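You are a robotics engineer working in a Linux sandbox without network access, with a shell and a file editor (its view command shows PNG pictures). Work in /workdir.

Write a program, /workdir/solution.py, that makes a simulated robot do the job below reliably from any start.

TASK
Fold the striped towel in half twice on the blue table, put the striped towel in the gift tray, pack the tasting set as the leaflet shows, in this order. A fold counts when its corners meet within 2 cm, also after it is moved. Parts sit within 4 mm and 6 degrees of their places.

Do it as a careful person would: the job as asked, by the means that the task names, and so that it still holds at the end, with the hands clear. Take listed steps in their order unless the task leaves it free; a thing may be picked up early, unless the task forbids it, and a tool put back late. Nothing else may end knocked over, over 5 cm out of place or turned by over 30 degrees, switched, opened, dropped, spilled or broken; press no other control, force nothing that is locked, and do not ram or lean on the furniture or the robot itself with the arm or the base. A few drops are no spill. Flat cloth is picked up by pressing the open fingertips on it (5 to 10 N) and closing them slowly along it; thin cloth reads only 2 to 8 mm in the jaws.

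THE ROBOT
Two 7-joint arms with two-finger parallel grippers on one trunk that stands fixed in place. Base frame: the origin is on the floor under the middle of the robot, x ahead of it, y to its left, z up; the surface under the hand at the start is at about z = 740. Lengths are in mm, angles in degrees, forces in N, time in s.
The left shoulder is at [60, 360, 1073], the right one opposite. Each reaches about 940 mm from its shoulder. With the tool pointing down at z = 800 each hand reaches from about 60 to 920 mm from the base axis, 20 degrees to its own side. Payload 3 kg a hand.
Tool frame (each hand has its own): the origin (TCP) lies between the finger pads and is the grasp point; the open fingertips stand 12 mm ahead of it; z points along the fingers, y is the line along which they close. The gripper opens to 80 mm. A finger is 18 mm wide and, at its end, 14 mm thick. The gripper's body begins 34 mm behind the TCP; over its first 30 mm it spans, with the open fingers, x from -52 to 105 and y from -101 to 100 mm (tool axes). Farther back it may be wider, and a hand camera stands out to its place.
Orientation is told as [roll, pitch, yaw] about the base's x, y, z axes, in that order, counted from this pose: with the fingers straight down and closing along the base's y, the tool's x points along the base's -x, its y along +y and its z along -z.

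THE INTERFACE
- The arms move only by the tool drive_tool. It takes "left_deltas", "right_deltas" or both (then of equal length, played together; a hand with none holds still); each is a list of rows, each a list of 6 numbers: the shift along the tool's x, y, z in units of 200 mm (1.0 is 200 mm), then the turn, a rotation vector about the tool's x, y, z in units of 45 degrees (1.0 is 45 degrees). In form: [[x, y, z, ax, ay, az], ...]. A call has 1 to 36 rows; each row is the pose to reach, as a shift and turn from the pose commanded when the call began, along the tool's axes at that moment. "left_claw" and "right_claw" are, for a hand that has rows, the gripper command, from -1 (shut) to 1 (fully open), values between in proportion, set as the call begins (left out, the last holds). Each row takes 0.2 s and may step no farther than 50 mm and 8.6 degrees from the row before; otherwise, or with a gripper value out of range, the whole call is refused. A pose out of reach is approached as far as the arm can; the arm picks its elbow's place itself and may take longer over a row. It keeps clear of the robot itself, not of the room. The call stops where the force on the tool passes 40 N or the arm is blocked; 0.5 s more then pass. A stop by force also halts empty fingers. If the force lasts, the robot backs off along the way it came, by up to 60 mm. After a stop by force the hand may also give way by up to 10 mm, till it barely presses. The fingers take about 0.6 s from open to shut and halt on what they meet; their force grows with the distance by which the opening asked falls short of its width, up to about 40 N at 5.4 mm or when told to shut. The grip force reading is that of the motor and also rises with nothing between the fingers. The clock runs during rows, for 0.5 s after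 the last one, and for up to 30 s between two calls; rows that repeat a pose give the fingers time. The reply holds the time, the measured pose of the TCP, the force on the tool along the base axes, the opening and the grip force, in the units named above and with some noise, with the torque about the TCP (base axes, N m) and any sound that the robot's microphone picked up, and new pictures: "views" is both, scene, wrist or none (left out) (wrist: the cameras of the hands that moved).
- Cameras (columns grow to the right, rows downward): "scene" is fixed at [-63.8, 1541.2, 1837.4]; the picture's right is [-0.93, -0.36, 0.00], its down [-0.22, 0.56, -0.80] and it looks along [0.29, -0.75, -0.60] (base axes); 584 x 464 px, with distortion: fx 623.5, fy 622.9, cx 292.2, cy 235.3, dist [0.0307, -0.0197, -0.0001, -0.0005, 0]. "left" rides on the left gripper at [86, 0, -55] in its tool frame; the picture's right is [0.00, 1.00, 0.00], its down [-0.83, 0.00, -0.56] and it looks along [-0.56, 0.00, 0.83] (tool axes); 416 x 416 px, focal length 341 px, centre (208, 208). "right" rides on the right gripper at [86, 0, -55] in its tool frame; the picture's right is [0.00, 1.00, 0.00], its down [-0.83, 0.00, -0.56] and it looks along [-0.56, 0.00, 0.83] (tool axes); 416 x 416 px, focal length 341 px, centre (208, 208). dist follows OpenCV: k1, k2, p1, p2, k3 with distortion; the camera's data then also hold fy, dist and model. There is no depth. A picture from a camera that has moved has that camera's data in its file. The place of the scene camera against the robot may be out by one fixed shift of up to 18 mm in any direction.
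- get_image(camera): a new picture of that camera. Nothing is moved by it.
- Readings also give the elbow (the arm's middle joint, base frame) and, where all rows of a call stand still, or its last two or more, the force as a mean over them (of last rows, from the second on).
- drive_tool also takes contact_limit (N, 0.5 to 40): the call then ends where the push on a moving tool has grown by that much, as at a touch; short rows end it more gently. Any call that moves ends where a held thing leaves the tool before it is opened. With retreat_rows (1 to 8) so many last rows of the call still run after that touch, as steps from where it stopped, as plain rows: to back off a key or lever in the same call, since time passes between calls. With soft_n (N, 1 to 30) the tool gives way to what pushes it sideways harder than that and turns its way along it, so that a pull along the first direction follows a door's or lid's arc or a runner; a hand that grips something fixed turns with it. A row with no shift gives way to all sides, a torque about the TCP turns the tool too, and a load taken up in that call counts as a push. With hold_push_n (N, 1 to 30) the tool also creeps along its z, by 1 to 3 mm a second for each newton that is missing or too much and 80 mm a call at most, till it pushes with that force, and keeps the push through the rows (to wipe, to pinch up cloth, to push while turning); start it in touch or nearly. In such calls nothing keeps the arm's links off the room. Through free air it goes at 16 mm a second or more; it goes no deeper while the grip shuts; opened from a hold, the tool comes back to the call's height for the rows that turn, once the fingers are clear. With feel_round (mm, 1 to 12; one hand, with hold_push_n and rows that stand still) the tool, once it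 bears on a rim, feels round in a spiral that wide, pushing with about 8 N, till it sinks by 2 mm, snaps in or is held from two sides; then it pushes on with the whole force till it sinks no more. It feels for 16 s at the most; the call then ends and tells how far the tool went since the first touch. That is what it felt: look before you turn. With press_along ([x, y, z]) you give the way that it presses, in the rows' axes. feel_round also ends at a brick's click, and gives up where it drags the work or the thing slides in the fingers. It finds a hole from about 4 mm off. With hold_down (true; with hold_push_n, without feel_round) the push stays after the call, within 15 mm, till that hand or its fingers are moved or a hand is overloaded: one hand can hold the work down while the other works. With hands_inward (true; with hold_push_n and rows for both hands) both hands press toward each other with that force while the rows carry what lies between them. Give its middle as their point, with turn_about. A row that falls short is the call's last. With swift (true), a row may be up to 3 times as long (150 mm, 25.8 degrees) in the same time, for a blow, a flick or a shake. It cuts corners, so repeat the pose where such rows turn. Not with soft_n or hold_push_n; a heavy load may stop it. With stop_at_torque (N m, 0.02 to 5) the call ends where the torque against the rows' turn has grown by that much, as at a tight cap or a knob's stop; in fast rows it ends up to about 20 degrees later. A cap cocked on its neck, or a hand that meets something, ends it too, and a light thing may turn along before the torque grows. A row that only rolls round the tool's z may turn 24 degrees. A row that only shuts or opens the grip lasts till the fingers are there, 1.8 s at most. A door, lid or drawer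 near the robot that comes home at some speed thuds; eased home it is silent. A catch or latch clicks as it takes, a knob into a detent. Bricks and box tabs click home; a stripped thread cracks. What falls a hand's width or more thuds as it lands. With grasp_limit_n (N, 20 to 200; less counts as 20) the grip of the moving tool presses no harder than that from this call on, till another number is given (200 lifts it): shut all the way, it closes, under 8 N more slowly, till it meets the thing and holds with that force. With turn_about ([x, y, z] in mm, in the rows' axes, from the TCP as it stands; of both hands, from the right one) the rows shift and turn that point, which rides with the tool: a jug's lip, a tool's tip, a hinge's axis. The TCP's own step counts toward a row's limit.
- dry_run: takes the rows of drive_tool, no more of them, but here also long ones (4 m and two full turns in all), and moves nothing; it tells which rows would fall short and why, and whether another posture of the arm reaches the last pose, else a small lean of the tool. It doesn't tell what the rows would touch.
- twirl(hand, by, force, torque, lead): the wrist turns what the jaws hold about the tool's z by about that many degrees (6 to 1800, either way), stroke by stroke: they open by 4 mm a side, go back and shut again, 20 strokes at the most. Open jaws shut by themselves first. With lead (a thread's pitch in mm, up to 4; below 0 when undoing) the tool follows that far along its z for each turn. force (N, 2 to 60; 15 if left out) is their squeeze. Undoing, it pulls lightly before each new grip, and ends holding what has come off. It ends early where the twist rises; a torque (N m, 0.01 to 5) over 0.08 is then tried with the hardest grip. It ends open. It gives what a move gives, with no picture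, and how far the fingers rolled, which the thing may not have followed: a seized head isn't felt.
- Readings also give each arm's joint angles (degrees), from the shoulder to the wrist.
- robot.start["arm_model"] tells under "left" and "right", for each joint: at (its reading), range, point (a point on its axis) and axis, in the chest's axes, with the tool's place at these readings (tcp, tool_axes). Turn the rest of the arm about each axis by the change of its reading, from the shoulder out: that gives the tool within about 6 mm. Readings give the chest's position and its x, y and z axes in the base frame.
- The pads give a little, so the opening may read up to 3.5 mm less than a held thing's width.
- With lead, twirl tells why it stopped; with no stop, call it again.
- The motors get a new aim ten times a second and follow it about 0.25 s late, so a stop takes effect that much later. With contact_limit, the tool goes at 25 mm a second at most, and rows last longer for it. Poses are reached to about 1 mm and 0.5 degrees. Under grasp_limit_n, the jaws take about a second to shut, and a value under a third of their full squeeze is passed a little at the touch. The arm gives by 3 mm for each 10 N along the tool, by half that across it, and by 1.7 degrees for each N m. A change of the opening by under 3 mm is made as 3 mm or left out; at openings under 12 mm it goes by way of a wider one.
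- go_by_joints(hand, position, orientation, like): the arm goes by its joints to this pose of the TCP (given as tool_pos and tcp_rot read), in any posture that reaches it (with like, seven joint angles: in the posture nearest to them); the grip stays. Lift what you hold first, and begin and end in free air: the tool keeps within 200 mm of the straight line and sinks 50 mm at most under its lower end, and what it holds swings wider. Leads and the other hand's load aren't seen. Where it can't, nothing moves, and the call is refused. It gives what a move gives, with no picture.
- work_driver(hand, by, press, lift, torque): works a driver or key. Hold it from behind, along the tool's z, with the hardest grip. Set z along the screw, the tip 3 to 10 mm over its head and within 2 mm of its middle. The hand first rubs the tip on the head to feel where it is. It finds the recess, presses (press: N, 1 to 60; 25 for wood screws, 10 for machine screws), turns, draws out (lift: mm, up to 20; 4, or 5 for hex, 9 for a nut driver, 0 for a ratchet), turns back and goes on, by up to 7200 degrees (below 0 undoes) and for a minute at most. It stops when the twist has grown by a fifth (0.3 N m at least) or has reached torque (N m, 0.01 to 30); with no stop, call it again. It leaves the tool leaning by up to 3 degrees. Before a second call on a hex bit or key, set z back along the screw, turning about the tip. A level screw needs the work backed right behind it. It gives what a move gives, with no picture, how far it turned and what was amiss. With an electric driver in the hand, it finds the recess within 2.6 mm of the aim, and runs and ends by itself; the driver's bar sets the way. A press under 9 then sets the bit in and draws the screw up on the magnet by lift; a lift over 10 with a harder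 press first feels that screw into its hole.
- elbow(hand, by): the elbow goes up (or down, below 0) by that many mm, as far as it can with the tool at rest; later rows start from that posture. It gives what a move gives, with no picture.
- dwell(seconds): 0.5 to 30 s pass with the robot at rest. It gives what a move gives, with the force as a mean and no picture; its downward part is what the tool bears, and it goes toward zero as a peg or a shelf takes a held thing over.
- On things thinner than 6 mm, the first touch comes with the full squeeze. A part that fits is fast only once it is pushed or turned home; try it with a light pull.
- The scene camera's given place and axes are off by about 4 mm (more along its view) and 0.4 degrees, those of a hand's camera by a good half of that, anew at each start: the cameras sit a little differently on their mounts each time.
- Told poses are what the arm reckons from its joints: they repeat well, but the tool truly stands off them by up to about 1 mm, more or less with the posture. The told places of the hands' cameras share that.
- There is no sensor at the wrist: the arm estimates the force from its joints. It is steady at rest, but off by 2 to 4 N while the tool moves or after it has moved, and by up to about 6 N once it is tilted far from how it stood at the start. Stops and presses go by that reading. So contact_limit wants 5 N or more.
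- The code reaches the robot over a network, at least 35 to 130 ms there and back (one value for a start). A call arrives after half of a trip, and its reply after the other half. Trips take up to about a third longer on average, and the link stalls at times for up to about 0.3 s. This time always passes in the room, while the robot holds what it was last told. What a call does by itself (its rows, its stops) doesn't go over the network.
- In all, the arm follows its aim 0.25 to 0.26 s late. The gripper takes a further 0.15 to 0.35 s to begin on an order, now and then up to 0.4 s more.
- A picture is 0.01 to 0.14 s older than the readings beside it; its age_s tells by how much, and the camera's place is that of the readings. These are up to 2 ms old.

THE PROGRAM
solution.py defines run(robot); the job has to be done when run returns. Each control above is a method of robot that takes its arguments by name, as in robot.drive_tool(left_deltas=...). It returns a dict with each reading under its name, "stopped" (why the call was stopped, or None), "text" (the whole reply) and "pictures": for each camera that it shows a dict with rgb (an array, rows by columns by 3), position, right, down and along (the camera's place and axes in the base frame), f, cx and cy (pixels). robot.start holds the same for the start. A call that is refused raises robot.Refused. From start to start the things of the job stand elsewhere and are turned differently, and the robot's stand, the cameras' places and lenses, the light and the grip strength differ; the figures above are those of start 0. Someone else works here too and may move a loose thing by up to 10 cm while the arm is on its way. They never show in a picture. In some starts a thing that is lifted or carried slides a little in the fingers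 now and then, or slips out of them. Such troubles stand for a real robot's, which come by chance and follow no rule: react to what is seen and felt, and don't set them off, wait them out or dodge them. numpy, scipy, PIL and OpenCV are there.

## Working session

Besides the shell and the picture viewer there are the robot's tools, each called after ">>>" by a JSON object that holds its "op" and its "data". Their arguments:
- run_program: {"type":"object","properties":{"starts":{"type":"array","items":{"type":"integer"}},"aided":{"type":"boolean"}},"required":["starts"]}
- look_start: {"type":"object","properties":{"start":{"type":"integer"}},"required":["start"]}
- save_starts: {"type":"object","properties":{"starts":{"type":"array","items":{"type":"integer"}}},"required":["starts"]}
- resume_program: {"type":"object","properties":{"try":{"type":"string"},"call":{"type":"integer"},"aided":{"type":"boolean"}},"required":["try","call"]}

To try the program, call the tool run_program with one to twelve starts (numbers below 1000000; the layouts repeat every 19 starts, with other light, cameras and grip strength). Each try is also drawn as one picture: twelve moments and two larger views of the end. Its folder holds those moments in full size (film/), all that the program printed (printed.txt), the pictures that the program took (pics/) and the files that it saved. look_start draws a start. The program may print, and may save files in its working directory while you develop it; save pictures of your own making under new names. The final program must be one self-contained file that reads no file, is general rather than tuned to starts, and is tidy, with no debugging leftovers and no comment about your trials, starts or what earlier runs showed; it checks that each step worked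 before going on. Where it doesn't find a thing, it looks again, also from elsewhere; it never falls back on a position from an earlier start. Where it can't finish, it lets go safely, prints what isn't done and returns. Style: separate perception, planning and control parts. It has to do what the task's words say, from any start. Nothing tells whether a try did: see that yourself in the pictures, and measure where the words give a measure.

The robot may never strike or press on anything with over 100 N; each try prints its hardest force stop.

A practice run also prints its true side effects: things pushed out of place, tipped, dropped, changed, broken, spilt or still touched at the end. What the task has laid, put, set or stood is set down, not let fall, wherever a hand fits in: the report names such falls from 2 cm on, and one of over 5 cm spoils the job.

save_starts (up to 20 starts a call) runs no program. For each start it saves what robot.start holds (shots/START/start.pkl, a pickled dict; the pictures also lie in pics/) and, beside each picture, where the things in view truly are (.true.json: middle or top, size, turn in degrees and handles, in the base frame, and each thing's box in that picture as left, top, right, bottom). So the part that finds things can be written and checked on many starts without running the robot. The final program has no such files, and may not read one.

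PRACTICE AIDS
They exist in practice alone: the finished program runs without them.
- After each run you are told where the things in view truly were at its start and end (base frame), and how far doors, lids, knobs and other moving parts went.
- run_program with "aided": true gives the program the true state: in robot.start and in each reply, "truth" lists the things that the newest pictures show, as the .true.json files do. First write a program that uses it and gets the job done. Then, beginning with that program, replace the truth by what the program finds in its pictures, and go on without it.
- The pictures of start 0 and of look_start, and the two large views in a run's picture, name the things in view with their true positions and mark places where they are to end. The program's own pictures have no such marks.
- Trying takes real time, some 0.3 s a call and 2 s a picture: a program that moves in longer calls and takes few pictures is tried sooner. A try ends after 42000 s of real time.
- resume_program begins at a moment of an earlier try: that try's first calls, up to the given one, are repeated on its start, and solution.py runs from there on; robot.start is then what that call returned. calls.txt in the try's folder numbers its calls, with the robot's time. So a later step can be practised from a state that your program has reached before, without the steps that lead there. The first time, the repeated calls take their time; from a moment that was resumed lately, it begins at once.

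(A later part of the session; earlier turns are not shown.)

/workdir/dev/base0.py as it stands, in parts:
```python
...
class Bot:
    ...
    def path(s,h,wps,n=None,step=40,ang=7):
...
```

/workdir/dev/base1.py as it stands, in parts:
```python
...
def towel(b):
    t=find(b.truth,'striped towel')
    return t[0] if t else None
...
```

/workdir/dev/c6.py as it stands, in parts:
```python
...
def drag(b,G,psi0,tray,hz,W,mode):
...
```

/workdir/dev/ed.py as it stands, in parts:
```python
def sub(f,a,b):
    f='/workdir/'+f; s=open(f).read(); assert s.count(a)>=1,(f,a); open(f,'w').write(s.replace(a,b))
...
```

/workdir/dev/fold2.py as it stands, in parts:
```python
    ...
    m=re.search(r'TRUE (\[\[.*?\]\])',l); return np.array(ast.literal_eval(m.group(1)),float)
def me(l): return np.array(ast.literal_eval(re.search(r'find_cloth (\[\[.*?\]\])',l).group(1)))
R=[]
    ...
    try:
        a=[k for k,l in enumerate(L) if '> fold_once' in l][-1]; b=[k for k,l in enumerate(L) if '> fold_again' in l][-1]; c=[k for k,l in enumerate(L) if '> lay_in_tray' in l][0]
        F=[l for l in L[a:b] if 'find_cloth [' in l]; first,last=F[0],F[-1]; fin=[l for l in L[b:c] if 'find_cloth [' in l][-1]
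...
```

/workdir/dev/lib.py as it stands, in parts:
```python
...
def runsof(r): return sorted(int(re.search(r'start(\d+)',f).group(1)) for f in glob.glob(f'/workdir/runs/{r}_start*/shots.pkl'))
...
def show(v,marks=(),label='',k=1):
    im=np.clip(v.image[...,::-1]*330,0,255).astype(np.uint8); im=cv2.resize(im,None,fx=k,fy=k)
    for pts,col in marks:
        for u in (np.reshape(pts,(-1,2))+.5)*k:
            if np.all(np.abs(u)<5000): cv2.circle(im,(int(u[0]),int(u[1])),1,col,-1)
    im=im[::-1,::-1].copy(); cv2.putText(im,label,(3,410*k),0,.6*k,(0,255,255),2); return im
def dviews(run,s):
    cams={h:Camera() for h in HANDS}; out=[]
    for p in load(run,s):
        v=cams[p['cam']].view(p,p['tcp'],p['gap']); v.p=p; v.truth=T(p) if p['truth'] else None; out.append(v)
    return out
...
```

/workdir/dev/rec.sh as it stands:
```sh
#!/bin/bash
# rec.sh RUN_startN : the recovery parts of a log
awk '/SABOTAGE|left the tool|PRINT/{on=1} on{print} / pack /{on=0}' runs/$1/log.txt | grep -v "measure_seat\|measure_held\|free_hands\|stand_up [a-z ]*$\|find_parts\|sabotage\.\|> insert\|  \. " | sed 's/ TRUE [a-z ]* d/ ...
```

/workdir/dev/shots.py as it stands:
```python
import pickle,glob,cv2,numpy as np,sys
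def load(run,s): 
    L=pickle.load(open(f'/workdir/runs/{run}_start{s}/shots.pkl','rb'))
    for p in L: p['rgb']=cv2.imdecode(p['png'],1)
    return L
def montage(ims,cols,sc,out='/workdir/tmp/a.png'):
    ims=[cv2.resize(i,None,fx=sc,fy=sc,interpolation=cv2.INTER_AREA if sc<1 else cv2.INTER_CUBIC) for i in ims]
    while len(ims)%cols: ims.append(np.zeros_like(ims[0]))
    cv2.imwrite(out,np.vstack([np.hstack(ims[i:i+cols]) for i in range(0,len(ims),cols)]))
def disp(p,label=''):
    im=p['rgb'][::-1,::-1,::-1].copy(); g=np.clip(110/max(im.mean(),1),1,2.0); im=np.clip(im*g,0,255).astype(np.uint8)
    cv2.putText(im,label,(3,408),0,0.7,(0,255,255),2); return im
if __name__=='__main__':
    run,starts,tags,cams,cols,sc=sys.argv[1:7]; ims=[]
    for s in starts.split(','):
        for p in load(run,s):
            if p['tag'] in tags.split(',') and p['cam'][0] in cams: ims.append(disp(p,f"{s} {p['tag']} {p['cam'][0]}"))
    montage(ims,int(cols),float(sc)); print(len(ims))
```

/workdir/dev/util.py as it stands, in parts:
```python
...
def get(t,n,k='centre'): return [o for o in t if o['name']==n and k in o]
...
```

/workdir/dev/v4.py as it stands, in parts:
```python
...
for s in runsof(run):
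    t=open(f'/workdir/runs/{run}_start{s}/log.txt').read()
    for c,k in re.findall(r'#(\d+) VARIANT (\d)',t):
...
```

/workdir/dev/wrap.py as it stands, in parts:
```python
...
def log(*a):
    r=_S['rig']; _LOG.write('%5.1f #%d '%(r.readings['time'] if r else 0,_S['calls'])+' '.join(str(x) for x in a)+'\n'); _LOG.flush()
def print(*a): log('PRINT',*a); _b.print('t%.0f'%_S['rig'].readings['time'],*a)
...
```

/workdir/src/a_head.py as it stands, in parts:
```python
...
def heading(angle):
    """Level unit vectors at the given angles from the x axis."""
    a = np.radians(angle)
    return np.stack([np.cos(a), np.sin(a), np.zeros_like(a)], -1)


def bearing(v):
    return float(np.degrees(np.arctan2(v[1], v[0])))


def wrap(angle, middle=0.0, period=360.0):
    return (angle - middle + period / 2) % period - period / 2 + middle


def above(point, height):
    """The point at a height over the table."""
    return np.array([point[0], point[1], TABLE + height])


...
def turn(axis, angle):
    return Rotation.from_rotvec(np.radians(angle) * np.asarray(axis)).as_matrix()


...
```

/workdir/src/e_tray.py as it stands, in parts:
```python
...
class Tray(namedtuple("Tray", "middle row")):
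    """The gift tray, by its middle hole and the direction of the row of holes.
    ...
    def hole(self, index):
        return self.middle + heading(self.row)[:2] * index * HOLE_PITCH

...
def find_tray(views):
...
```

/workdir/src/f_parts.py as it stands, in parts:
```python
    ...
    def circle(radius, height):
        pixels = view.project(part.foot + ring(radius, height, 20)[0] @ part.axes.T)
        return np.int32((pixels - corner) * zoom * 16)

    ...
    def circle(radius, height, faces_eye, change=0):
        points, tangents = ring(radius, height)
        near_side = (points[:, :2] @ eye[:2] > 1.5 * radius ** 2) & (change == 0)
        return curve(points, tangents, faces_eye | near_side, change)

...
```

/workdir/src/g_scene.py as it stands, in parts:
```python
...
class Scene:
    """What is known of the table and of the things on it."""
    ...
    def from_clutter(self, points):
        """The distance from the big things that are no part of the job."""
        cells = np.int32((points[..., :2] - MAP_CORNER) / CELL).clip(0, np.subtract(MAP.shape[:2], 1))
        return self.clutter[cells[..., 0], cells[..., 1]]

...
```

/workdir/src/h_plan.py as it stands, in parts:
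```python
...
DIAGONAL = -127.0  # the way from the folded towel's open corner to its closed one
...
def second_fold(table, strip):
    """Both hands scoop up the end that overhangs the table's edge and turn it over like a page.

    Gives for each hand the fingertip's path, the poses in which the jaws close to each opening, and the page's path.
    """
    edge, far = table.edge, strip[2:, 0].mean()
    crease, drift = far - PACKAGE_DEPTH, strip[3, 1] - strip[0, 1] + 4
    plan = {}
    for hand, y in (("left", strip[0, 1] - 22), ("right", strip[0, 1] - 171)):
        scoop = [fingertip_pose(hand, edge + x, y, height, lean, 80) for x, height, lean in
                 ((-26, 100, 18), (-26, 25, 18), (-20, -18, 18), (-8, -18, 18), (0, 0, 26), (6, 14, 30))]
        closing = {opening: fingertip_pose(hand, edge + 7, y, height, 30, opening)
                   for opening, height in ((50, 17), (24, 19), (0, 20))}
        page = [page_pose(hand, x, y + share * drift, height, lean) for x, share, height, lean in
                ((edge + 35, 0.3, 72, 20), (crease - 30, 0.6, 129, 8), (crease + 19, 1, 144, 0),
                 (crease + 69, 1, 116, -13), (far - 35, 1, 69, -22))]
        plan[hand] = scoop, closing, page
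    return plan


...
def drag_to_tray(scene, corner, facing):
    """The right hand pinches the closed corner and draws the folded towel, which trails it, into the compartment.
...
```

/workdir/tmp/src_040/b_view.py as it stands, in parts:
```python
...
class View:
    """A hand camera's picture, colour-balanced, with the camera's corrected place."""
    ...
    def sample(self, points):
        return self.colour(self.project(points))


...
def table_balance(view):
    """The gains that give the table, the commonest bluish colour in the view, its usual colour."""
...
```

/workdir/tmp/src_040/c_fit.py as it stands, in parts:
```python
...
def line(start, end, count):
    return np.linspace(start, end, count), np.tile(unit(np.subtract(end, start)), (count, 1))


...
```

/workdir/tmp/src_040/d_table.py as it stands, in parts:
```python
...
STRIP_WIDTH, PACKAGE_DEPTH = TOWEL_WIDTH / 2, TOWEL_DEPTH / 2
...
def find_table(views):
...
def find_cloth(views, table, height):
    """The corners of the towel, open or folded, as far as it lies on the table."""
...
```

```bash
cd /workdir; cat > /tmp/e.py <<'E'
exec(open('/workdir/dev/ed.py').read())
sub('h_plan',"far - PACKAGE_DEPTH, strip[3, 1] - strip[0, 1] + 4","far - PACKAGE_DEPTH, strip[2, 1] - strip[1, 1] + 6.5")
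sub('h_plan','(("left", strip[0, 1] - 22), ("right", strip[0, 1] - 171))','(("left", strip[:2, 1].mean() + 77), ("right", strip[:2, 1].mean() - 72))')
E
cat dev/ed.py; python3 /tmp/e.py; dev/rec.sh 042_start159 175 | sed -n '8,75p'
```

```text
def sub(f,a,b):
    f='/workdir/'+f; s=open(f).read(); assert s.count(a)>=1,(f,a); open(f,'w').write(s.replace(a,b))
def cut(f,a,b,new):
    f='/workdir/'+f; s=open(f).read(); i=s.index(a); j=s.index(b,i) if b else len(s); open(f,'w').write(s[:i]+new+s[j:])
178.9 #79 MOVED tea caddy [460,-223,813] [465,-266,794] tilt 9 ['move','pack','keep_at']
198.7 #87 straighten right [-7,-38,0,152,0,65,0]
202.3 #90 spot green caddy c[ 466 -265 55] t0 dir 0 sc 0.38 d[-1.5,-0.8,-0.6] tilt 9 (8.2s)
226.3 #96 examine green caddy c[ 465 -265 56] t11 dir -85 sc 0.35 d[0.3,-1.1,-1.6] tilt 9 (2.4s)
226.3 #96 > pick green caddy (right yaw -85 pitch 0 cost 2)
239.2 #99 confirm green caddy [ 464.8 -259.5 23.9] tilt 11.1 sc 0.35 moved 1 d[-0.3,-0.3,-1.3] tilt 9 
241.1 #101 confirm green caddy [ 464.7 -259.6 23.1] tilt 11.1 sc 0.35 moved 0.1 d[-0.2,-0.2,-0.5] tilt 9 
244.1 #103 feel False z 72.2 off [0.4,0.5,0] j [5,152,-4,16,101] 
246.1 #104 landing [510.4,-84.2,790.1] [120. -11. 0.] tilt 0 dir 112 
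256.1 #106 feel True z 50.7 off [0.1,-0.3,5.6] j [51,124,-41,40,-96] 
273 #110 straighten right [-19,-38,11,152,8,65,-6]
281.2 #114 straighten right [-7,-37,0,152,0,65,0]
286.6 #117 spot green caddy c[510 -84 32] t0 dir 0 sc 0.64 d[-0.2,-1.1,0] tilt 0 (5.7s)
286.6 #117 > pick green caddy (right yaw 52 pitch 0 cost 0)
297 #119 confirm green caddy [509.9 -84. 0. ] tilt 0 sc 0.97 moved 0.3 d[0.1,-1,0] tilt 0 
298.9 #121 confirm green caddy [509.6 -84.2 0. ] tilt 0 sc 0.85 moved 0.3 d[0.4,-0.8,0] tilt 0 
301.8 #123 feel False z 50.1 off [0.3,0.1,0.1] j [9,130,-11,23,-12] 
313.3 #129 feel True z 55.4 off [0.4,0.4,4] j [0,158,0,10,9] 
317.5 #133 pack green caddy [ 430.7 -283.6 5. ] tilt 0 sc 0.74 d[-0.7,-0.4,0] tilt 0 (1.4s)
326.8 #140 SABOTAGE red caddy carry
341.2 #144 MOVED tea caddy [524,-208,826] [536,-152,766] tilt 87 ['move','pack','keep_at']
360.6 #150 straighten left [-7,-37,0,152,0,65,0]
369.2 #155 spot red caddy c[ 537 -152 25] t90 dir 88 sc 0.57 d[-1,-0.1,0] tilt 90 (7.5s)
392.1 #161 examine red caddy c[ 536 -152 25] t90 dir 86 sc 0.57 d[0.3,0.2,0] tilt 90 
392.1 #161 > pick red caddy (right yaw 86 pitch 49 cost 20)
397.7 #163 confirm red caddy [ 533.6 -183.1 24.8] tilt 90 sc 0.57 moved 1 d[0.4,-0.9,0.2] tilt 90 
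399.7 #165 confirm red caddy [ 533.6 -183.4 24.5] tilt 90 sc 0.57 moved 0.4 d[0.4,-0.5,0.5] tilt 90 
402.8 #167 feel False z 31.5 off [-0.4,-0.3,0.2] j [1,102,-37,74,-25] 
404.8 #168 landing [534.1,-87.4,794.3] [120.6 -41. 0. ] tilt 0 dir 61 
413.6 #170 feel True z 54.5 off [-0.2,-0.1,5.2] j [41,106,0,60,-129] 
427.2 #174 straighten right [-19,-38,11,152,8,65,-7]
435.2 #178 straighten right [-7,-37,0,152,0,65,0]
440.6 #181 spot red caddy c[529 -82 32] t0 dir 0 sc 0.68 d[-0.8,-0.6,0] tilt 0 (5.8s)
440.6 #181 > pick red caddy (right yaw 51 pitch 0 cost 0)
451.1 #183 confirm red caddy [528.8 -83. 0. ] tilt 0 sc 0.85 moved 0.6 d[-0.8,-0,0] tilt 0 
453.1 #185 confirm red caddy [528.3 -82.9 0. ] tilt 0 sc 0.89 moved 0.5 d[-0.3,-0.1,0] tilt 0 
456.1 #187 feel False z 49.6 off [-0.2,0.2,-0.4] j [9,126,-10,25,-12] 
467.4 #193 feel True z 54.5 off [0,0.1,4.1] j [-1,134,2,21,8] 
471.9 #197 pack red caddy [ 562.2 -291.1 5. ] tilt 0 sc 0.79 d[-0.2,0.1,0] tilt 0 (1.2s)
623.7 #266 PRINT Trying again: the red lid is not in its seat.
637.8 #270 straighten left [-6,-37,0,152,0,65,0]
646.6 #275 spot red lid c[ 565 -295 64] t0 dir 0 sc 0.39 d[0.3,-0.2,-1.3] tilt 0 (5.7s)
667.2 #281 examine red lid c[ 564 -295 64] t0 dir 0 sc 0.49 d[0.5,-0.4,-1.1] tilt 0 (2.4s)
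678.8 #284 feel True z 84.4 off [0.2,0.6,3.4] j [-9,135,7,25,4] 
684.9 #287 ! stopped in row 6 (right hand): the force on the tool passed its limit at 42 N (the reading [] [([562.7,-292.7,824.1],[18,19,-9,135,7,25,4])] ['press_home','finish
688.2 #290 PRINT Trying again: the red lid is not in its seat.
698.8 #296 spot red lid c[ 565 -295 65] t0 dir 0 sc 0.40 d[0.8,-0.4,-1.7] tilt 0 (5.1s)
718.7 #302 examine red lid c[ 566 -295 64] t0 dir 0 sc 0.51 d[0.4,-0.1,-1.1] tilt 0 (2.2s)
730 #305 feel True z 84.3 off [0.8,0,3.3] j [-21,135,16,26,-2] 
736 #308 ! stopped in row 5 (right hand): the force on the tool passed its limit at 40 N (the reading [] [([562.5,-293.2,824.3],[30,20,-21,135,17,25,-2])] ['press_home','finis
740.3 #311 PRINT Trying again: the red lid is not in its seat.
746.5 #314 straighten right [-7,-38,0,152,0,65,0]
754 #319 spot red lid c[ 565 -295 65] t0 dir 0 sc 0.40 d[0.5,-0.5,-2.2] tilt 0 (5.1s)
774 #325 examine red lid c[ 566 -294 64] t0 dir 0 sc 0.50 d[0.1,-0.8,-1] tilt 0 (2.2s)
785.8 #328 feel True z 84.2 off [0.2,0.2,3.2] j [-2,136,2,24,8] 
791.9 #331 ! stopped in row 6 (right hand): the force on the tool passed its limit at 42 N (the reading [] [([562.5,-293.2,824.2],[10,19,-3,136,2,24,8])] ['press_home','finish
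795.6 #334 PRINT Trying again: the red lid is not in its seat.
806 #340 spot red lid c[ 566 -295 64] t0 dir 0 sc 0.39 d[0.6,-0.5,-1.5] tilt 0 (5.5s)
826.4 #346 examine red lid c[ 567 -294 64] t0 dir 0 sc 0.49 d[0.5,-0.8,-1.3] tilt 0 (2.3s)
837.9 #349 feel True z 84.1 off [0,0.7,3.1] j [-13,136,10,25,2] 
844 #352 ! stopped in row 6 (right hand): the force on the tool passed its limit at 41 N (the reading [] [([562.2,-292.4,824.1],[22,19,-13,135,10,25,2])] ['press_home','finish
848.1 #355 PRINT Trying again: the red lid is not in its seat.
858.1 #361 spot red lid c[ 567 -294 65] t0 dir 0 sc 0.39 d[0.5,0.2,-2.2] tilt 0 (5.5s)
878.5 #367 examine red lid c[ 567 -294 64] t0 dir 0 sc 0.50 d[-0.2,-0.2,-1.1] tilt 0 (2.3s)
889.9 #370 feel True z 84.3 off [1,0.7,3.3] j [-24,135,20,26,-4] 
895.9 #373 ! stopped in row 5 (right hand): the force on the tool passed its limit at 41 N (the reading [] [([562.6,-292.5,824.3],[34,21,-24,135,20,26,-4])] ['press_home','fin
901.9 #375 straighten right [-10,-38,3,152,2,65,-2]
906 #378 PRINT Trying again: the red lid is not in its seat.Traceback (most recent call last):
  File "/tmp/e.py", line 2, in <module>
    sub('h_plan',"far - PACKAGE_DEPTH, strip[3, 1] - strip[0, 1] + 4","far - PACKAGE_DEPTH, strip[2, 1] - strip[1, 1] + 6.5")
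    ~~~^^^^^^^^^^^^^^^^^^^^^^^^^^^^^^^^^^^^^^^^^^^^^^^^^^^^^^^^^^^^^^^^^^^^^^^^^^^^^^^^^^^^^^^^^^^^^^^^^^^^^^^^^^^^^^^^^^^^^^
  File "<string>", line 2, in sub
FileNotFoundError: [Errno 2] No such file or directory: '/workdir/h_plan'
```

```bash
cd /workdir; sed -i "s/'h_plan'/'src\/h_plan.py'/" /tmp/e.py; python3 /tmp/e.py; awk '$2=="#245",$2=="#268"' runs/042_start159/log.txt | cut -c1-200 | tail -14; grep -n "red lid\|MOVED" runs/042_start159/log.txt | sed -n '5,22p' | cut -c1-200;  cat > /tmp/q.py <<'E'
exec(open('/workdir/dev/lib.py').read())
V=dviews('042',159)
L=[v for v in V if 255<v.p['call']<=291 and v.p['tag'].split('/')[0] in('insert','finish')]
for v in L:
    print(v.p['call'],v.p['tag'],[(o['name'],o['centre'],o.get('turn')) for o in v.truth if o['name'] in('gift tray','tea caddy','caddy lid')])
cv2.imwrite('tmp/a.png',np.hstack([show(v,[],'%d'%(v.p['call'])) for v in L[:4]]))
E
python3 /tmp/q.py
```

```text
70:286.6 #117   find_parts infuser [617 256] 0.79; red lid [456 200] 0.76; green caddy [512 -84] 0.76 (1.1s)
86:341.2 #144   MOVED tea caddy [524.0, -208.0, 826.0] [536.0, -152.0, 766.0] tilt 87 [array([ 536., -268.,  866.])] ['move', 'pack', 'keep_at']
133:563.1 #240 > pick red lid (left yaw -42 pitch 12 cost 5)
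134:568.2 #242   confirm red lid [454.2 197.9   0. ] tilt 0.0 sc 0.95 moved 3.1 TRUE caddy lid d[0.8, 0.1, 0.0] tilt 0 
135:570.2 #244   confirm red lid [454.1 197.8   0. ] tilt 0.0 sc 0.81 moved 0.2 TRUE caddy lid d[0.9, 0.2, 0.0] tilt 0 
138:583.5 #250   measure_held red lid [ 532.6 -267.7  123.4] tilt 0.3 sc 1.00 moved [-0.4, 1.2, 0.6] TRUE caddy lid d[1.5, 1.7, 0.6] tilt 0 
144:623.7 #266 PRINT Trying again: the red lid is not in its seat.
147:646.6 #275   spot red lid c[ 565 -295   64] t0 dir 0 sc 0.39 TRUE caddy lid d[0.3, -0.2, -1.3] tilt 0 (5.7s)
148:667.2 #281   examine red lid c[ 564 -295   64] t0 dir 0 sc 0.49 TRUE caddy lid d[0.5, -0.4, -1.1] tilt 0 (2.4s)
151:688.2 #290 PRINT Trying again: the red lid is not in its seat.
153:698.8 #296   spot red lid c[ 565 -295   65] t0 dir 0 sc 0.40 TRUE caddy lid d[0.8, -0.4, -1.7] tilt 0 (5.1s)
154:718.7 #302   examine red lid c[ 566 -295   64] t0 dir 0 sc 0.51 TRUE caddy lid d[0.4, -0.1, -1.1] tilt 0 (2.2s)
157:740.3 #311 PRINT Trying again: the red lid is not in its seat.
160:754.0 #319   spot red lid c[ 565 -295   65] t0 dir 0 sc 0.40 TRUE caddy lid d[0.5, -0.5, -2.2] tilt 0 (5.1s)
161:774.0 #325   examine red lid c[ 566 -294   64] t0 dir 0 sc 0.50 TRUE caddy lid d[0.1, -0.8, -1.0] tilt 0 (2.2s)
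164:795.6 #334 PRINT Trying again: the red lid is not in its seat.
166:806.0 #340   spot red lid c[ 566 -295   64] t0 dir 0 sc 0.39 TRUE caddy lid d[0.6, -0.5, -1.5] tilt 0 (5.5s)
167:826.4 #346   examine red lid c[ 567 -294   64] t0 dir 0 sc 0.49 TRUE caddy lid d[0.5, -0.8, -1.3] tilt 0 (2.3s)Traceback (most recent call last):
  File "/tmp/q.py", line 5, in <module>
    print(v.p['call'],v.p['tag'],[(o['name'],o['centre'],o.get('turn')) for o in v.truth if o['name'] in('gift tray','tea caddy','caddy lid')])
                                             ~^^^^^^^^^^
KeyError: 'centre'
```

```bash
cd /workdir; sed -n '136,144p' runs/042_start159/log.txt | cut -c1-220; cat > /tmp/q.py <<'E'
exec(open('/workdir/dev/lib.py').read())
V=dviews('042',159)
L=[v for v in V if 190<v.p['call']<=291 and v.p['tag'].split('/')[0] in('insert','finish')]
for v in L:
    print(v.p['call'],v.p['tag'],v.cam,[(o['name'],o.get('centre',o.get('top')),o.get('turn')) for o in v.truth if o['name'] in('gift tray','tea caddy')])
cv2.imwrite('tmp/a.png',np.hstack([show(v,[],'%d'%(v.p['call'])) for v in L[-4:]]))
E
python3 /tmp/q.py
```

```text
572.5 #246   feel False z 16.9 off [-0.0, -0.1, 0.0] j [-8, 141, 0, 26, -17] 
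573.9 #247 > insert (left yaw -222 pitch 12 cost 17)
583.5 #250   measure_held red lid [ 532.6 -267.7  123.4] tilt 0.3 sc 1.00 moved [-0.4, 1.2, 0.6] TRUE caddy lid d[1.5, 1.7, 0.6] tilt 0 
583.5 #250   measure_seat [ 560.4 -292.8] sup 0.64 
589.1 #253   feel True z 71.3 off [0.9, 0.3, 3.9] j [27, 51, -33, 52, -157] 
594.4 #257   feel True z 86.0 off [0.5, -0.7, 5.0] j [27, 52, -33, 52, -157] 
598.8 #259   !  ['heard: snap'] [([563.8, -297.1, 824.4], [39, 71, 27, 49, -33, 54, -158])] ['stay', 'press_home', 'finish', 'pack']
611.4 #262   straighten left [-6, -37, 0, 152, 0, 65, 0]
623.7 #266 PRINT Trying again: the red lid is not in its seat.Traceback (most recent call last):
  File "/tmp/q.py", line 5, in <module>
    print(v.p['call'],v.p['tag'],v.cam,[(o['name'],o.get('centre',o.get('top')),o.get('turn')) for o in v.truth if o['name'] in('gift tray','tea caddy')])
                                 ^^^^^
AttributeError: 'View' object has no attribute 'cam'
```

```bash
cd /workdir; sed -i "s/v.cam,/v.p['cam'],/" /tmp/q.py; python3 /tmp/q.py
```

```text
197 finish/pack/keep_at right [('gift tray', [487.0, -448.0, 745.0], None), ('gift tray', [489.0, -414.0, 752.0], None), ('tea caddy', [430.0, -284.0, 777.0], None), ('tea caddy', [562.0, -291.0, 777.0], None)]
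207 insert/pack/keep_at left [('gift tray', [487.0, -448.0, 745.0], None), ('gift tray', [489.0, -414.0, 752.0], None), ('tea caddy', [430.0, -284.0, 777.0], None), ('tea caddy', [562.0, -291.0, 777.0], None)]
218 finish/pack/keep_at left [('gift tray', [487.0, -448.0, 745.0], None), ('gift tray', [489.0, -414.0, 752.0], None), ('tea caddy', [430.0, -284.0, 777.0], None), ('tea caddy', [562.0, -291.0, 777.0], None)]
228 insert/pack/keep_at left [('gift tray', [487.0, -448.0, 745.0], None), ('gift tray', [489.0, -414.0, 752.0], None), ('tea caddy', [430.0, -284.0, 777.0], None), ('tea caddy', [562.0, -291.0, 777.0], None)]
240 finish/pack/keep_at left [('gift tray', [487.0, -448.0, 745.0], None), ('gift tray', [489.0, -415.0, 752.0], None), ('tea caddy', [431.0, -284.0, 777.0], None), ('tea caddy', [562.0, -291.0, 777.0], None)]
250 insert/pack/keep_at left [('gift tray', [487.0, -448.0, 745.0], None), ('gift tray', [489.0, -415.0, 752.0], None), ('tea caddy', [431.0, -284.0, 777.0], None), ('tea caddy', [562.0, -291.0, 777.0], None)]
266 finish/pack/keep_at left [('gift tray', [488.0, -450.0, 745.0], None), ('gift tray', [490.0, -416.0, 752.0], None), ('tea caddy', [432.0, -285.0, 777.0], None), ('tea caddy', [565.0, -295.0, 777.0], None)]
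290 finish/pack/keep_at right [('gift tray', [489.0, -450.0, 745.0], None), ('gift tray', [491.0, -416.0, 752.0], None), ('tea caddy', [433.0, -285.0, 777.0], None), ('tea caddy', [566.0, -295.0, 777.0], None)]
```

View /workdir/tmp/a.png

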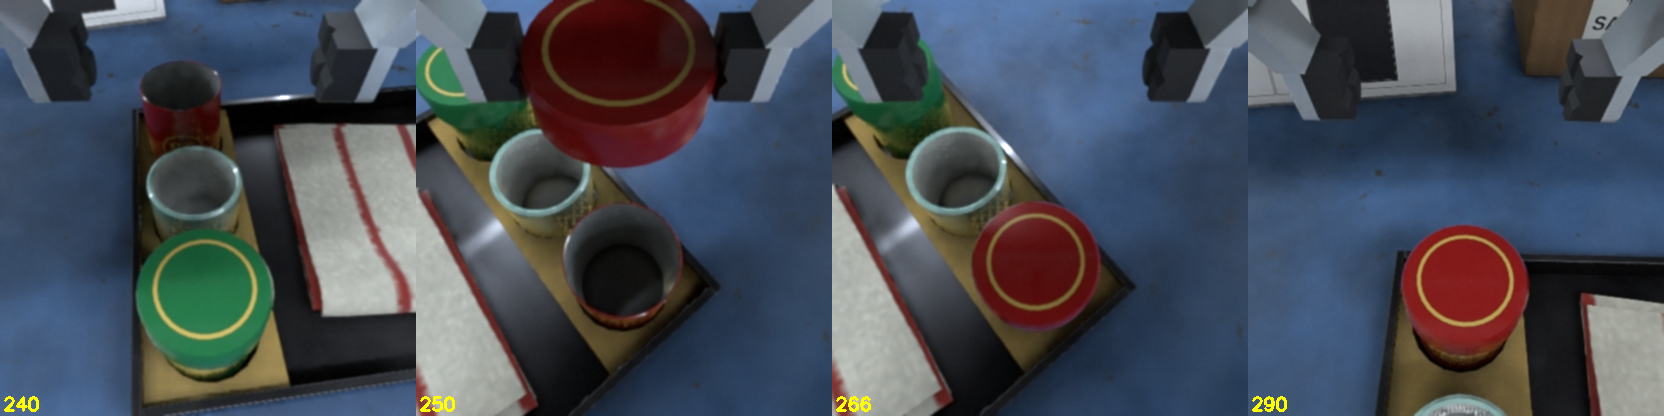

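```bash
cd /workdir; cat src/e_tray.py; sed -n '1,54p' src/d_table.py; grep -n "towel\|MOVED" runs/042_start160/log.txt | sed -n '1,3p' | cut -c1-150; cat > /tmp/q.py <<'E'
exec(open('/workdir/dev/lib.py').read())
V=dviews('042',160); last=None
for v in V:
    t=[o for o in (v.truth or []) if 'own_corners' in o]
    if t and v.p['call']>70:
        c=np.array(t[0]['own_corners'])
        if last is None or np.abs(c-last).max()>3: print(v.p['call'],v.p['tag'],c.astype(int).tolist())
        last=c
E
python3 /tmp/q.py
```

```text
# ---------------------------------------------------------------- the tray

HOLE_RADIUS, HOLE_PITCH = 26.1, 65.6
TRAY_FLOOR, TOWEL_IN_TRAY, INSERT_TOP, TRAY_HEIGHT = 5.0, 10.0, 20.2, 24.0


class Tray(namedtuple("Tray", "middle row")):
    """The gift tray, by its middle hole and the direction of the row of holes.

    Seen from above with the holes at the top, the row runs from left to right.
    """

    def hole(self, index):
        return self.middle + heading(self.row)[:2] * index * HOLE_PITCH

    def compartment(self):
        """The middle of the part that takes the towel."""
        return self.middle + heading(self.row - 90)[:2] * 160

    def beyond(self, points, middle, halves):
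        local = (points[..., :2] - middle) @ turn(Z, self.row)[:2, :2]
        return (np.abs(local) - halves).max(-1)

    def outside(self, points):
        """How far points lie outside the tray."""
        return self.beyond(points, self.middle + heading(self.row - 90)[:2] * 126, (104, 165))

    def from_walls(self, points):
        """How far points lie from the walls and the insert."""
        return np.maximum(self.outside(points), -self.beyond(points, self.compartment(), (99, 126)))

    def covers(self, points, margin):
        return self.outside(points) < margin

    def contains(self, points, margin):
        """Whether points lie in the compartment."""
        return self.beyond(points, self.compartment(), (99, 126)) < margin


def gilding(profiles):
    """Strength of the rise of the insert's gold along profiles."""
    return np.diff(profiles @ np.array([0.6, 0.4, -0.7]), axis=1)


def hole_outline(values, view):
    """The rim of a hole at x and y, but for where a thin strip of its wall blurs it."""
    points, tangents = ring(HOLE_RADIUS, INSERT_TOP)
    points = points + above(values, 0)
    rays = points - view.origin
    wall = (unit(rays) * np.cross(tangents, Z)).sum(1) * (INSERT_TOP - TRAY_FLOOR)
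    return points, tangents, (wall < 0.3) | (wall > 0.011 * norm(rays))


def insert_outline(values, view):
    """The three holes, from the middle one's x and y and the direction of their row."""
    return joined(hole_outline(Tray(values[:2], values[2]).hole(index), view) for index in (-1, 0, 1))


def find_tray(views):
    tones = overhead(views, INSERT_TOP)
    gold = usually((tones[..., 2] < -0.09) & (tones[..., 1] < -0.62 * tones[..., 2]), tones)
    found = []
    for patch in patches(morph(gold, cv2.MORPH_CLOSE, 60)):
        corners = rectangle(patch)
        depth, width = sides(corners)
        if 170 < max(depth, width) < 230 and 50 < min(depth, width) < 100:
            row = bearing(corners[0] - corners[1 if width > depth else 3])
            found.append(fit_outline(views, insert_outline, [*corners.mean(0), row], [10, 10, 5], (8, 4, 2), gilding))
    best = max(found, key=lambda fit: fit.support, default=None)
    if best is None or best.support < 0.5:
        return None
    trays = [Tray(best.values[:2], best.values[2] + about) for about in (0, 180)]
    return min(trays, key=lambda tray: np.nanmean(blueness(tones)[:, tray.covers(MAP, -20)] > 0.135))


# ---------------------------------------------------------------- the table and the towel

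Table = namedtuple("Table", "edge right left")
CELL, MAP_CORNER = 3.0, np.array([150.0, -840.0])
MAP = plane_grid((MAP_CORNER[0], 1150), (MAP_CORNER[1], 840), CELL, 0)
TOWEL_DEPTH, TOWEL_WIDTH = 297.0, 395.0
STRIP_WIDTH, PACKAGE_DEPTH = TOWEL_WIDTH / 2, TOWEL_DEPTH / 2


def overhead(views, height=0.0):
    """The tones of a level plane, seen from above, in each view."""
    return np.stack([tone(view.sample(MAP + Z * height)) for view in views])


def blueness(tones):
    return tones[..., 2] - tones[..., 1]


def usually(test, tones):
    """Where a test holds in at least half of the views that see the place."""
    return 2 * test.sum(0) >= np.maximum(np.isfinite(tones[..., 0]).sum(0), 1)


def morph(mask, operation, size):
    width = 2 * int(size / CELL / 2) + 1
    kernel = cv2.getStructuringElement(cv2.MORPH_ELLIPSE, (width, width))
    return cv2.morphologyEx(np.uint8(mask), operation, kernel) > 0


def patches(mask):
    count, labels = cv2.connectedComponents(np.uint8(mask))
    return [labels == label for label in range(1, count)]


def rectangle(mask):
    """The corners of the smallest rectangle round a patch: near left, near right, far right, far left."""
    corners = cv2.boxPoints(cv2.minAreaRect(np.float32(MAP[mask][:, :2]))).astype(float)
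    return np.array(sorted(corners, key=lambda corner: wrap(bearing(corner - corners.mean(0)), 270)))


def sides(corners):
    """Mean depth and width of a quadrangle."""
    lengths = norm(corners - np.roll(corners, -1, 0))
    return lengths[1::2].mean(), lengths[::2].mean()


def onto_table(profiles):
    """Strength of the change to the table's blue along profiles."""
    return np.diff((profiles[..., 2] - profiles[..., 0]).clip(-0.03, 0.25), axis=1)


def bare_table(views):
68:222.0 #106   MOVED tea caddy [600.0, 115.0, 772.0] [603.0, 38.0, 772.0] tilt 0 [array([600., 115., 828.])] ['move', 'pick', 'pack']
69:222.8 #107   MOVED tea caddy [603.0, 38.0, 772.0] [604.0, 23.0, 772.0] tilt 0 [array([600., 115., 828.])] ['stay', 'look', 'confirm']
79:265.6 #124   MOVED tea caddy [509.0, -489.0, 853.0] [538.0, -507.0, 783.0] tilt 52 [array([ 511., -489.,  870.])] ['stay', 'pack', 'keep_at']
76 confirm/pick/pack [[632, -261, 749], [625, -265, 753], [630, -264, 746], [631, -264, 748]]
```

```bash
cd /workdir; cat > /tmp/q.py <<'E'
exec(open('/workdir/dev/lib.py').read())
V=dviews('042',160)
L=[v for v in V if v.p['call'] in(73,74,129,141,145,147,198,206)]
cv2.imwrite('tmp/a.png',cv2.resize(np.vstack([np.hstack([show(v,[],'%d'%(v.p['call'])) for v in L[k:k+3]]) for k in(0,len(L)-3)]),None,fx=.8,fy=.8)); print([v.p['call'] for v in L])
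E
python3 /tmp/q.py
```

```text
[129, 141, 145, 147, 206]
```

View /workdir/tmp/a.png

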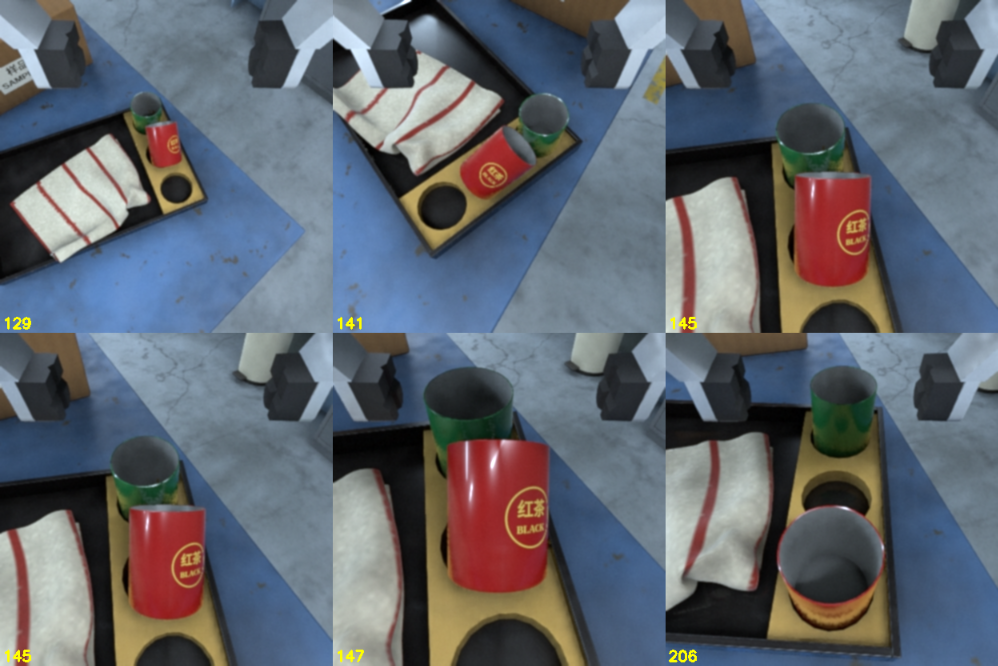

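```bash
cd /workdir; cat > dev/intray.py <<'E'
exec(open('/workdir/dev/lib.py').read())
import sys
ims={}
for run in sys.argv[1:]:
  for s in runsof(run):
    L=[p for p in load(run,s) if 'lay_in_tray' in p['tag']]
    txt=open(f'runs/{run}_start{s}/log.txt').read()
    if not L: continue
    p=L[-1]; v=View(p,p['tcp'],p['gap']); v=View(p,p['tcp'],p['gap'],balance=table_balance(v))
    m=re.findall(r'find_tray Tray\(middle=array\(\[(.*?)\]\), row=([-\d.]+)',txt)[0]; t=Tray(np.array([float(x) for x in m[0].split(',')]),float(m[1]))
    a,b=np.meshgrid(np.arange(-130,130,1.5),np.arange(-60,320,1.5))
    P=above(t.middle,12)+a[...,None]*heading(t.row)+b[...,None]*heading(t.row-90)
    im=np.clip(np.nan_to_num(v.sample(P))[...,::-1]*330,0,255).astype(np.uint8).copy()
    sh=re.findall(r'share_in_tray (\S+)',txt)
    cv2.putText(im,'%d L%d %s'%(s,s%19,','.join(sh[:-1] or sh)),(2,248),0,.45,(0,255,255),1); ims[(s%19,s)]=im
ims=[ims[k] for k in sorted(ims)]; ims+=[ims[0]*0]*(-len(ims)%8)
cv2.imwrite('tmp/a.png',np.vstack([np.hstack(ims[i:i+8]) for i in range(0,len(ims),8)]))
E
python3 dev/intray.py 040 042
```

```text
(no output)
```

View /workdir/tmp/a.png

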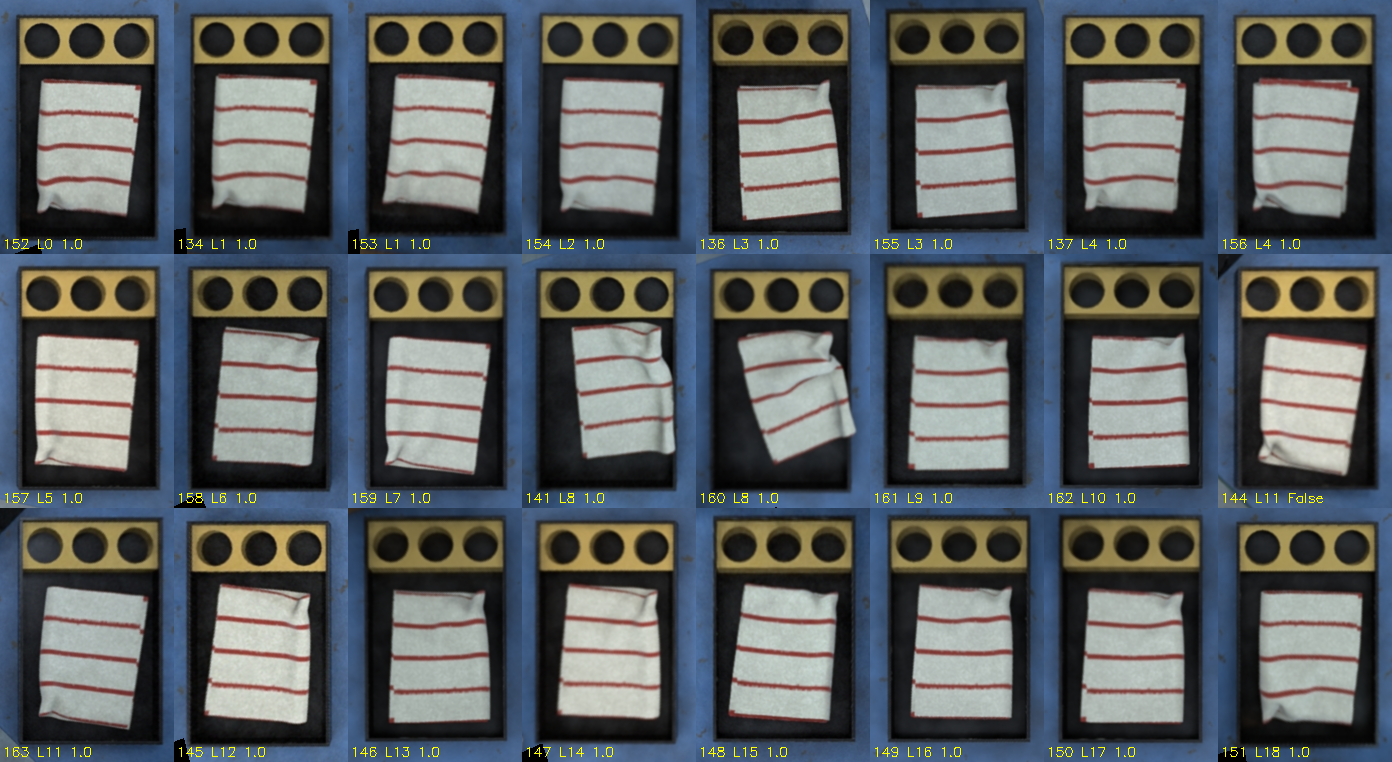

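```bash
cd /workdir; sed -n '1,200p' dev/e22.py | head -30; awk '/> lay_in_tray/{on=1} on{print} /share_in_tray/{exit}' runs/042_start160/log.txt | cut -c1-220; grep "find_cloth\|survey\|find_tray" runs/042_start160/log.txt | head -9| cut -c1-150
```

```text
# evaluate wide search + examination on logged finds
exec(open('/workdir/dev/lib.py').read())
import warnings,time; warnings.simplefilter('ignore')
def scene_of(V):
    S=[v for v in V if 'survey' in v.p['tag']]
    table=find_table(S); sc=Scene(S,table,find_tray(S),find_cloth(S[:2],table,2)); sc.loose=sc.find_parts(S,0.5); return sc
def job(a):
    r,s=a; out=[]
    V=dviews(r,s); sc=scene_of(V); out.append('%s survey %s'%(s,[round(p.score,2) for p in sc.loose.values()]))
    log=open(f'/workdir/runs/{r}_start{s}/log.txt').read().split('\n'); seen=[]
    for l in log:
        m=re.search(r'#(\d+) +pack (\D+?) \[',l)
        if m: sc.packed[m[2]]=upright(m[2],sc.tray.hole(SEATS[m[2]].hole),SEATS[m[2]].home)
        m=re.search(r"#(\d+) +find_parts \('(.*?)',\)",l)
        if not m: continue
        k=[i for i,v in enumerate(V) if v.p['call']==int(m[1])][0]; views=V[k-1:k+1]; name=m[2]
        want={'cup':'tasting cup','infuser':'cup infuser','cup lid':'cup lid'}.get(name,'tea caddy' if 'caddy' in name else 'caddy lid')
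        tr=[o for o in views[1].truth or [] if o['name']==want]
        key=(name,np.round(views[1].origin/60).tolist())
        if key in seen or sum(k[0]==name for k in seen)>3: continue
        seen.append(key); t0=time.time()
        sc.loose={}; sc.update(sc.find_parts(views,0.65)); sc.loose.pop(name,None)
        p=sc.spot(views,name,[])
        d=lambda p:'none' if p is None else '%s t%3.0f %.2f'%((centre(p)-Z*TABLE).round(),tilt(p),p.score)+(' ERR %s t%d'%min(((round(norm(o['centre']-centre(p))),o['tilt']) for o in tr)) if tr else '')
        q=p and sc.spot(views,name,[centre(p)])
        out.append('  #%s %-11s %s || 2nd %s  %.0fs'%(m[1],name,d(p),q and round(q.score,2),(time.time()-t0)/2))
    return '\n'.join(out)
from multiprocessing import Pool
with Pool(2) as P:
    for x in P.imap(job,[(sys.argv[1],s) for s in runsof(sys.argv[1])]): print(x,flush=True)
107.5 #47 > lay_in_tray
112.2 #48   straighten right [-7, -37, 0, 152, 0, 65, 0]
116.1 #50   straighten left [-7, -38, 0, 152, 0, 65, 0]
121.8 #53   . TRUE [[581, 95, 744], [577, 93, 748], [578, 88, 741], [578, 91, 742]] pairs 6 3 all 9 [[444.0, -95.0, 20.0]]
123.3 #54   . TRUE [[581, 95, 744], [577, 93, 748], [578, 88, 741], [578, 91, 742]] pairs 6 3 all 9 [[444.0, -94.0, 13.0]]
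126.4 #55   . TRUE [[576, 87, 744], [571, 85, 748], [574, 80, 741], [573, 83, 742]] pairs 7 3 all 9 [[445.0, -94.0, 14.0]]
126.4 #55   pinch ('right', 4.0, [23, 27, 7, 140, -18, 12, -4]) 
134.2 #56   . TRUE [[628, -262, 749], [621, -266, 753], [626, -265, 746], [626, -265, 748]] pairs 9 2 all 9 [[503.0, -408.0, 25.0]]
134.9 #57   . TRUE [[628, -262, 749], [621, -266, 754], [626, -265, 746], [626, -265, 748]] pairs 9 2 all 9 [[502.0, -408.0, 25.0]]
136.1 #58   . TRUE [[632, -261, 749], [625, -265, 753], [630, -264, 746], [631, -264, 748]] pairs 9 2 all 9 [[502.0, -408.0, 24.0]]
137.2 #59   . TRUE [[632, -261, 749], [625, -265, 753], [630, -264, 746], [631, -264, 748]] pairs 9 2 all 9 [[503.0, -408.0, 144.0]]
140.2 #61   find_tray Tray(middle=array([ 536.4, -501.6]), row=160.86922964870286) 
140.2 #61   lies_in_tray share_in_tray 1.0 TRUE [[632, -261, 749], [625, -265, 753], [630, -264, 746], [631, -264, 748]] pairs 9 2 all 9 
  2.7 #2   find_cloth [[336.7, 216.2], [319.7, -174.5], [618.2, -185.6], [635.5, 208.9]] sides [298.8 393. ] TRUE [[335, 219, 741], [324, -175, 742], 
 10.2 #6   find_tray Tray(middle=array([ 536.1, -502. ]), row=160.97069103327027) 
 10.2 #6   survey (Table(edge=291.2766583398143, right=-591.0, left=612.0), [array([-1.1,  1.5,  1.6]), array([ 1.5,  0.2, -0.7])], [3, 3]) (7.0s)
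 19.8 #8   find_cloth [[335.7, 215.5], [320.1, -173.2], [618.9, -183.9], [635.0, 208.6]] sides [299.2 390.9] TRUE [[335, 219, 741], [324, -175, 742], 
 59.3 #24   find_cloth [[325.5, 91.7], [322.7, -108.3], [621.2, -108.6], [625.3, 93.3]] sides [299.2 201. ] TRUE [[324, 92, 743], [326, 89, 741], [624
 73.2 #31   find_cloth [[291.0, 91.7], [291.0, -107.7], [571.1, -109.1], [573.0, 92.8]] sides [281.  200.6] TRUE [[274, 93, 736], [276, 90, 734], [572
107.5 #47   find_cloth [[429.6, 94.3], [433.4, -107.1], [584.1, -112.4], [579.8, 96.7]] sides [150.5 205.3] TRUE [[581, 95, 744], [577, 93, 748], [578
140.2 #61   find_tray Tray(middle=array([ 536.4, -501.6]), row=160.86922964870286) 
```

```bash
cd /workdir; cat > dev/drag.py <<'E'
exec(open('/workdir/dev/lib.py').read())
import warnings,ast; warnings.simplefilter('ignore')
def scene_of(V):
    S=[v for v in V if 'survey' in v.p['tag']]
    table=find_table(S); sc=Scene(S,table,find_tray(S),find_cloth(S[:2],table,2) if find_cloth(S[:2],table,2) is not None else find_cloth(S[2:4],table,2)); return sc
try: SC=pickle.load(open('/workdir/tmp/drag.pkl','rb'))
except Exception:
    SC={}
    for run in('040','042'):
        for s in runsof(run):
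            if s%19 in SC: continue
            sc=scene_of(dviews(run,s)); txt=open(f'runs/{run}_start{s}/log.txt').read().split('> lay_in_tray')[0]
            sc.towel=np.array(ast.literal_eval(re.findall(r'find_cloth (\[\[.*?\]\])',txt)[-1])); SC[s%19]=sc
    pickle.dump(SC,open('/workdir/tmp/drag.pkl','wb'))
ims=[]
for k in sorted(SC):
    sc=SC[k]; pinch,path=drag_to_tray(sc,sc.towel[1],DIAGONAL)
    im=np.full((300,260,3),255,np.uint8); px=lambda p:np.int32(np.stack([(150-np.asarray(p)[...,1])/3.4,(1000-np.asarray(p)[...,0])/3.],-1))
    im[:]=np.where((sc.from_clutter(np.stack(np.meshgrid(1000-3.*np.arange(300),150-3.4*np.arange(260),indexing='ij'),-1))<0)[...,None],200,255)
    t=sc.tray; c=t.middle+heading(t.row-90)[:2]*126
    cv2.polylines(im,[px([c+a*104*heading(t.row)[:2]+b*165*heading(t.row-90)[:2] for a,b in((1,1),(1,-1),(-1,-1),(-1,1))])],True,(0,0,0))
    for i in(-1,0,1): cv2.circle(im,tuple(px(t.hole(i)).tolist()),8,(0,150,200))
    cv2.polylines(im,[px(sc.towel)],True,(0,0,255)); cv2.polylines(im,[px([p[0][:2] for p in [pinch]+path])],False,(255,0,0))
    cv2.line(im,tuple(px((sc.table.edge,150)).tolist()),tuple(px((sc.table.edge,sc.table.right)).tolist()),(255,128,0))
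    for p in path[4::5]+path[-1:]:
        f=bearing(p[1][:,0]); q=p[0][:2]-16*-heading(f)[:2]; R=turn(Z,f+127)[:2,:2]
        cv2.polylines(im,[px(q+np.array([[0,0],[148,0],[148,197],[0,197]])@R.T)],True,(0,180,0))
    final=wrap(sc.tray.row+DIAGONAL,-90,180)
    cv2.putText(im,'L%d res %.0f'%(k,wrap(bearing(path[-1][1][:,0])-final)),(2,295),0,.5,(0,0,0),1); ims.append(im)
ims+=[ims[0]*0]*(-len(ims)%7)
cv2.imwrite('tmp/a.png',np.vstack([np.hstack(ims[i:i+7]) for i in range(0,len(ims),7)]))
E
python3 dev/drag.py
```

```text
(no output)
```

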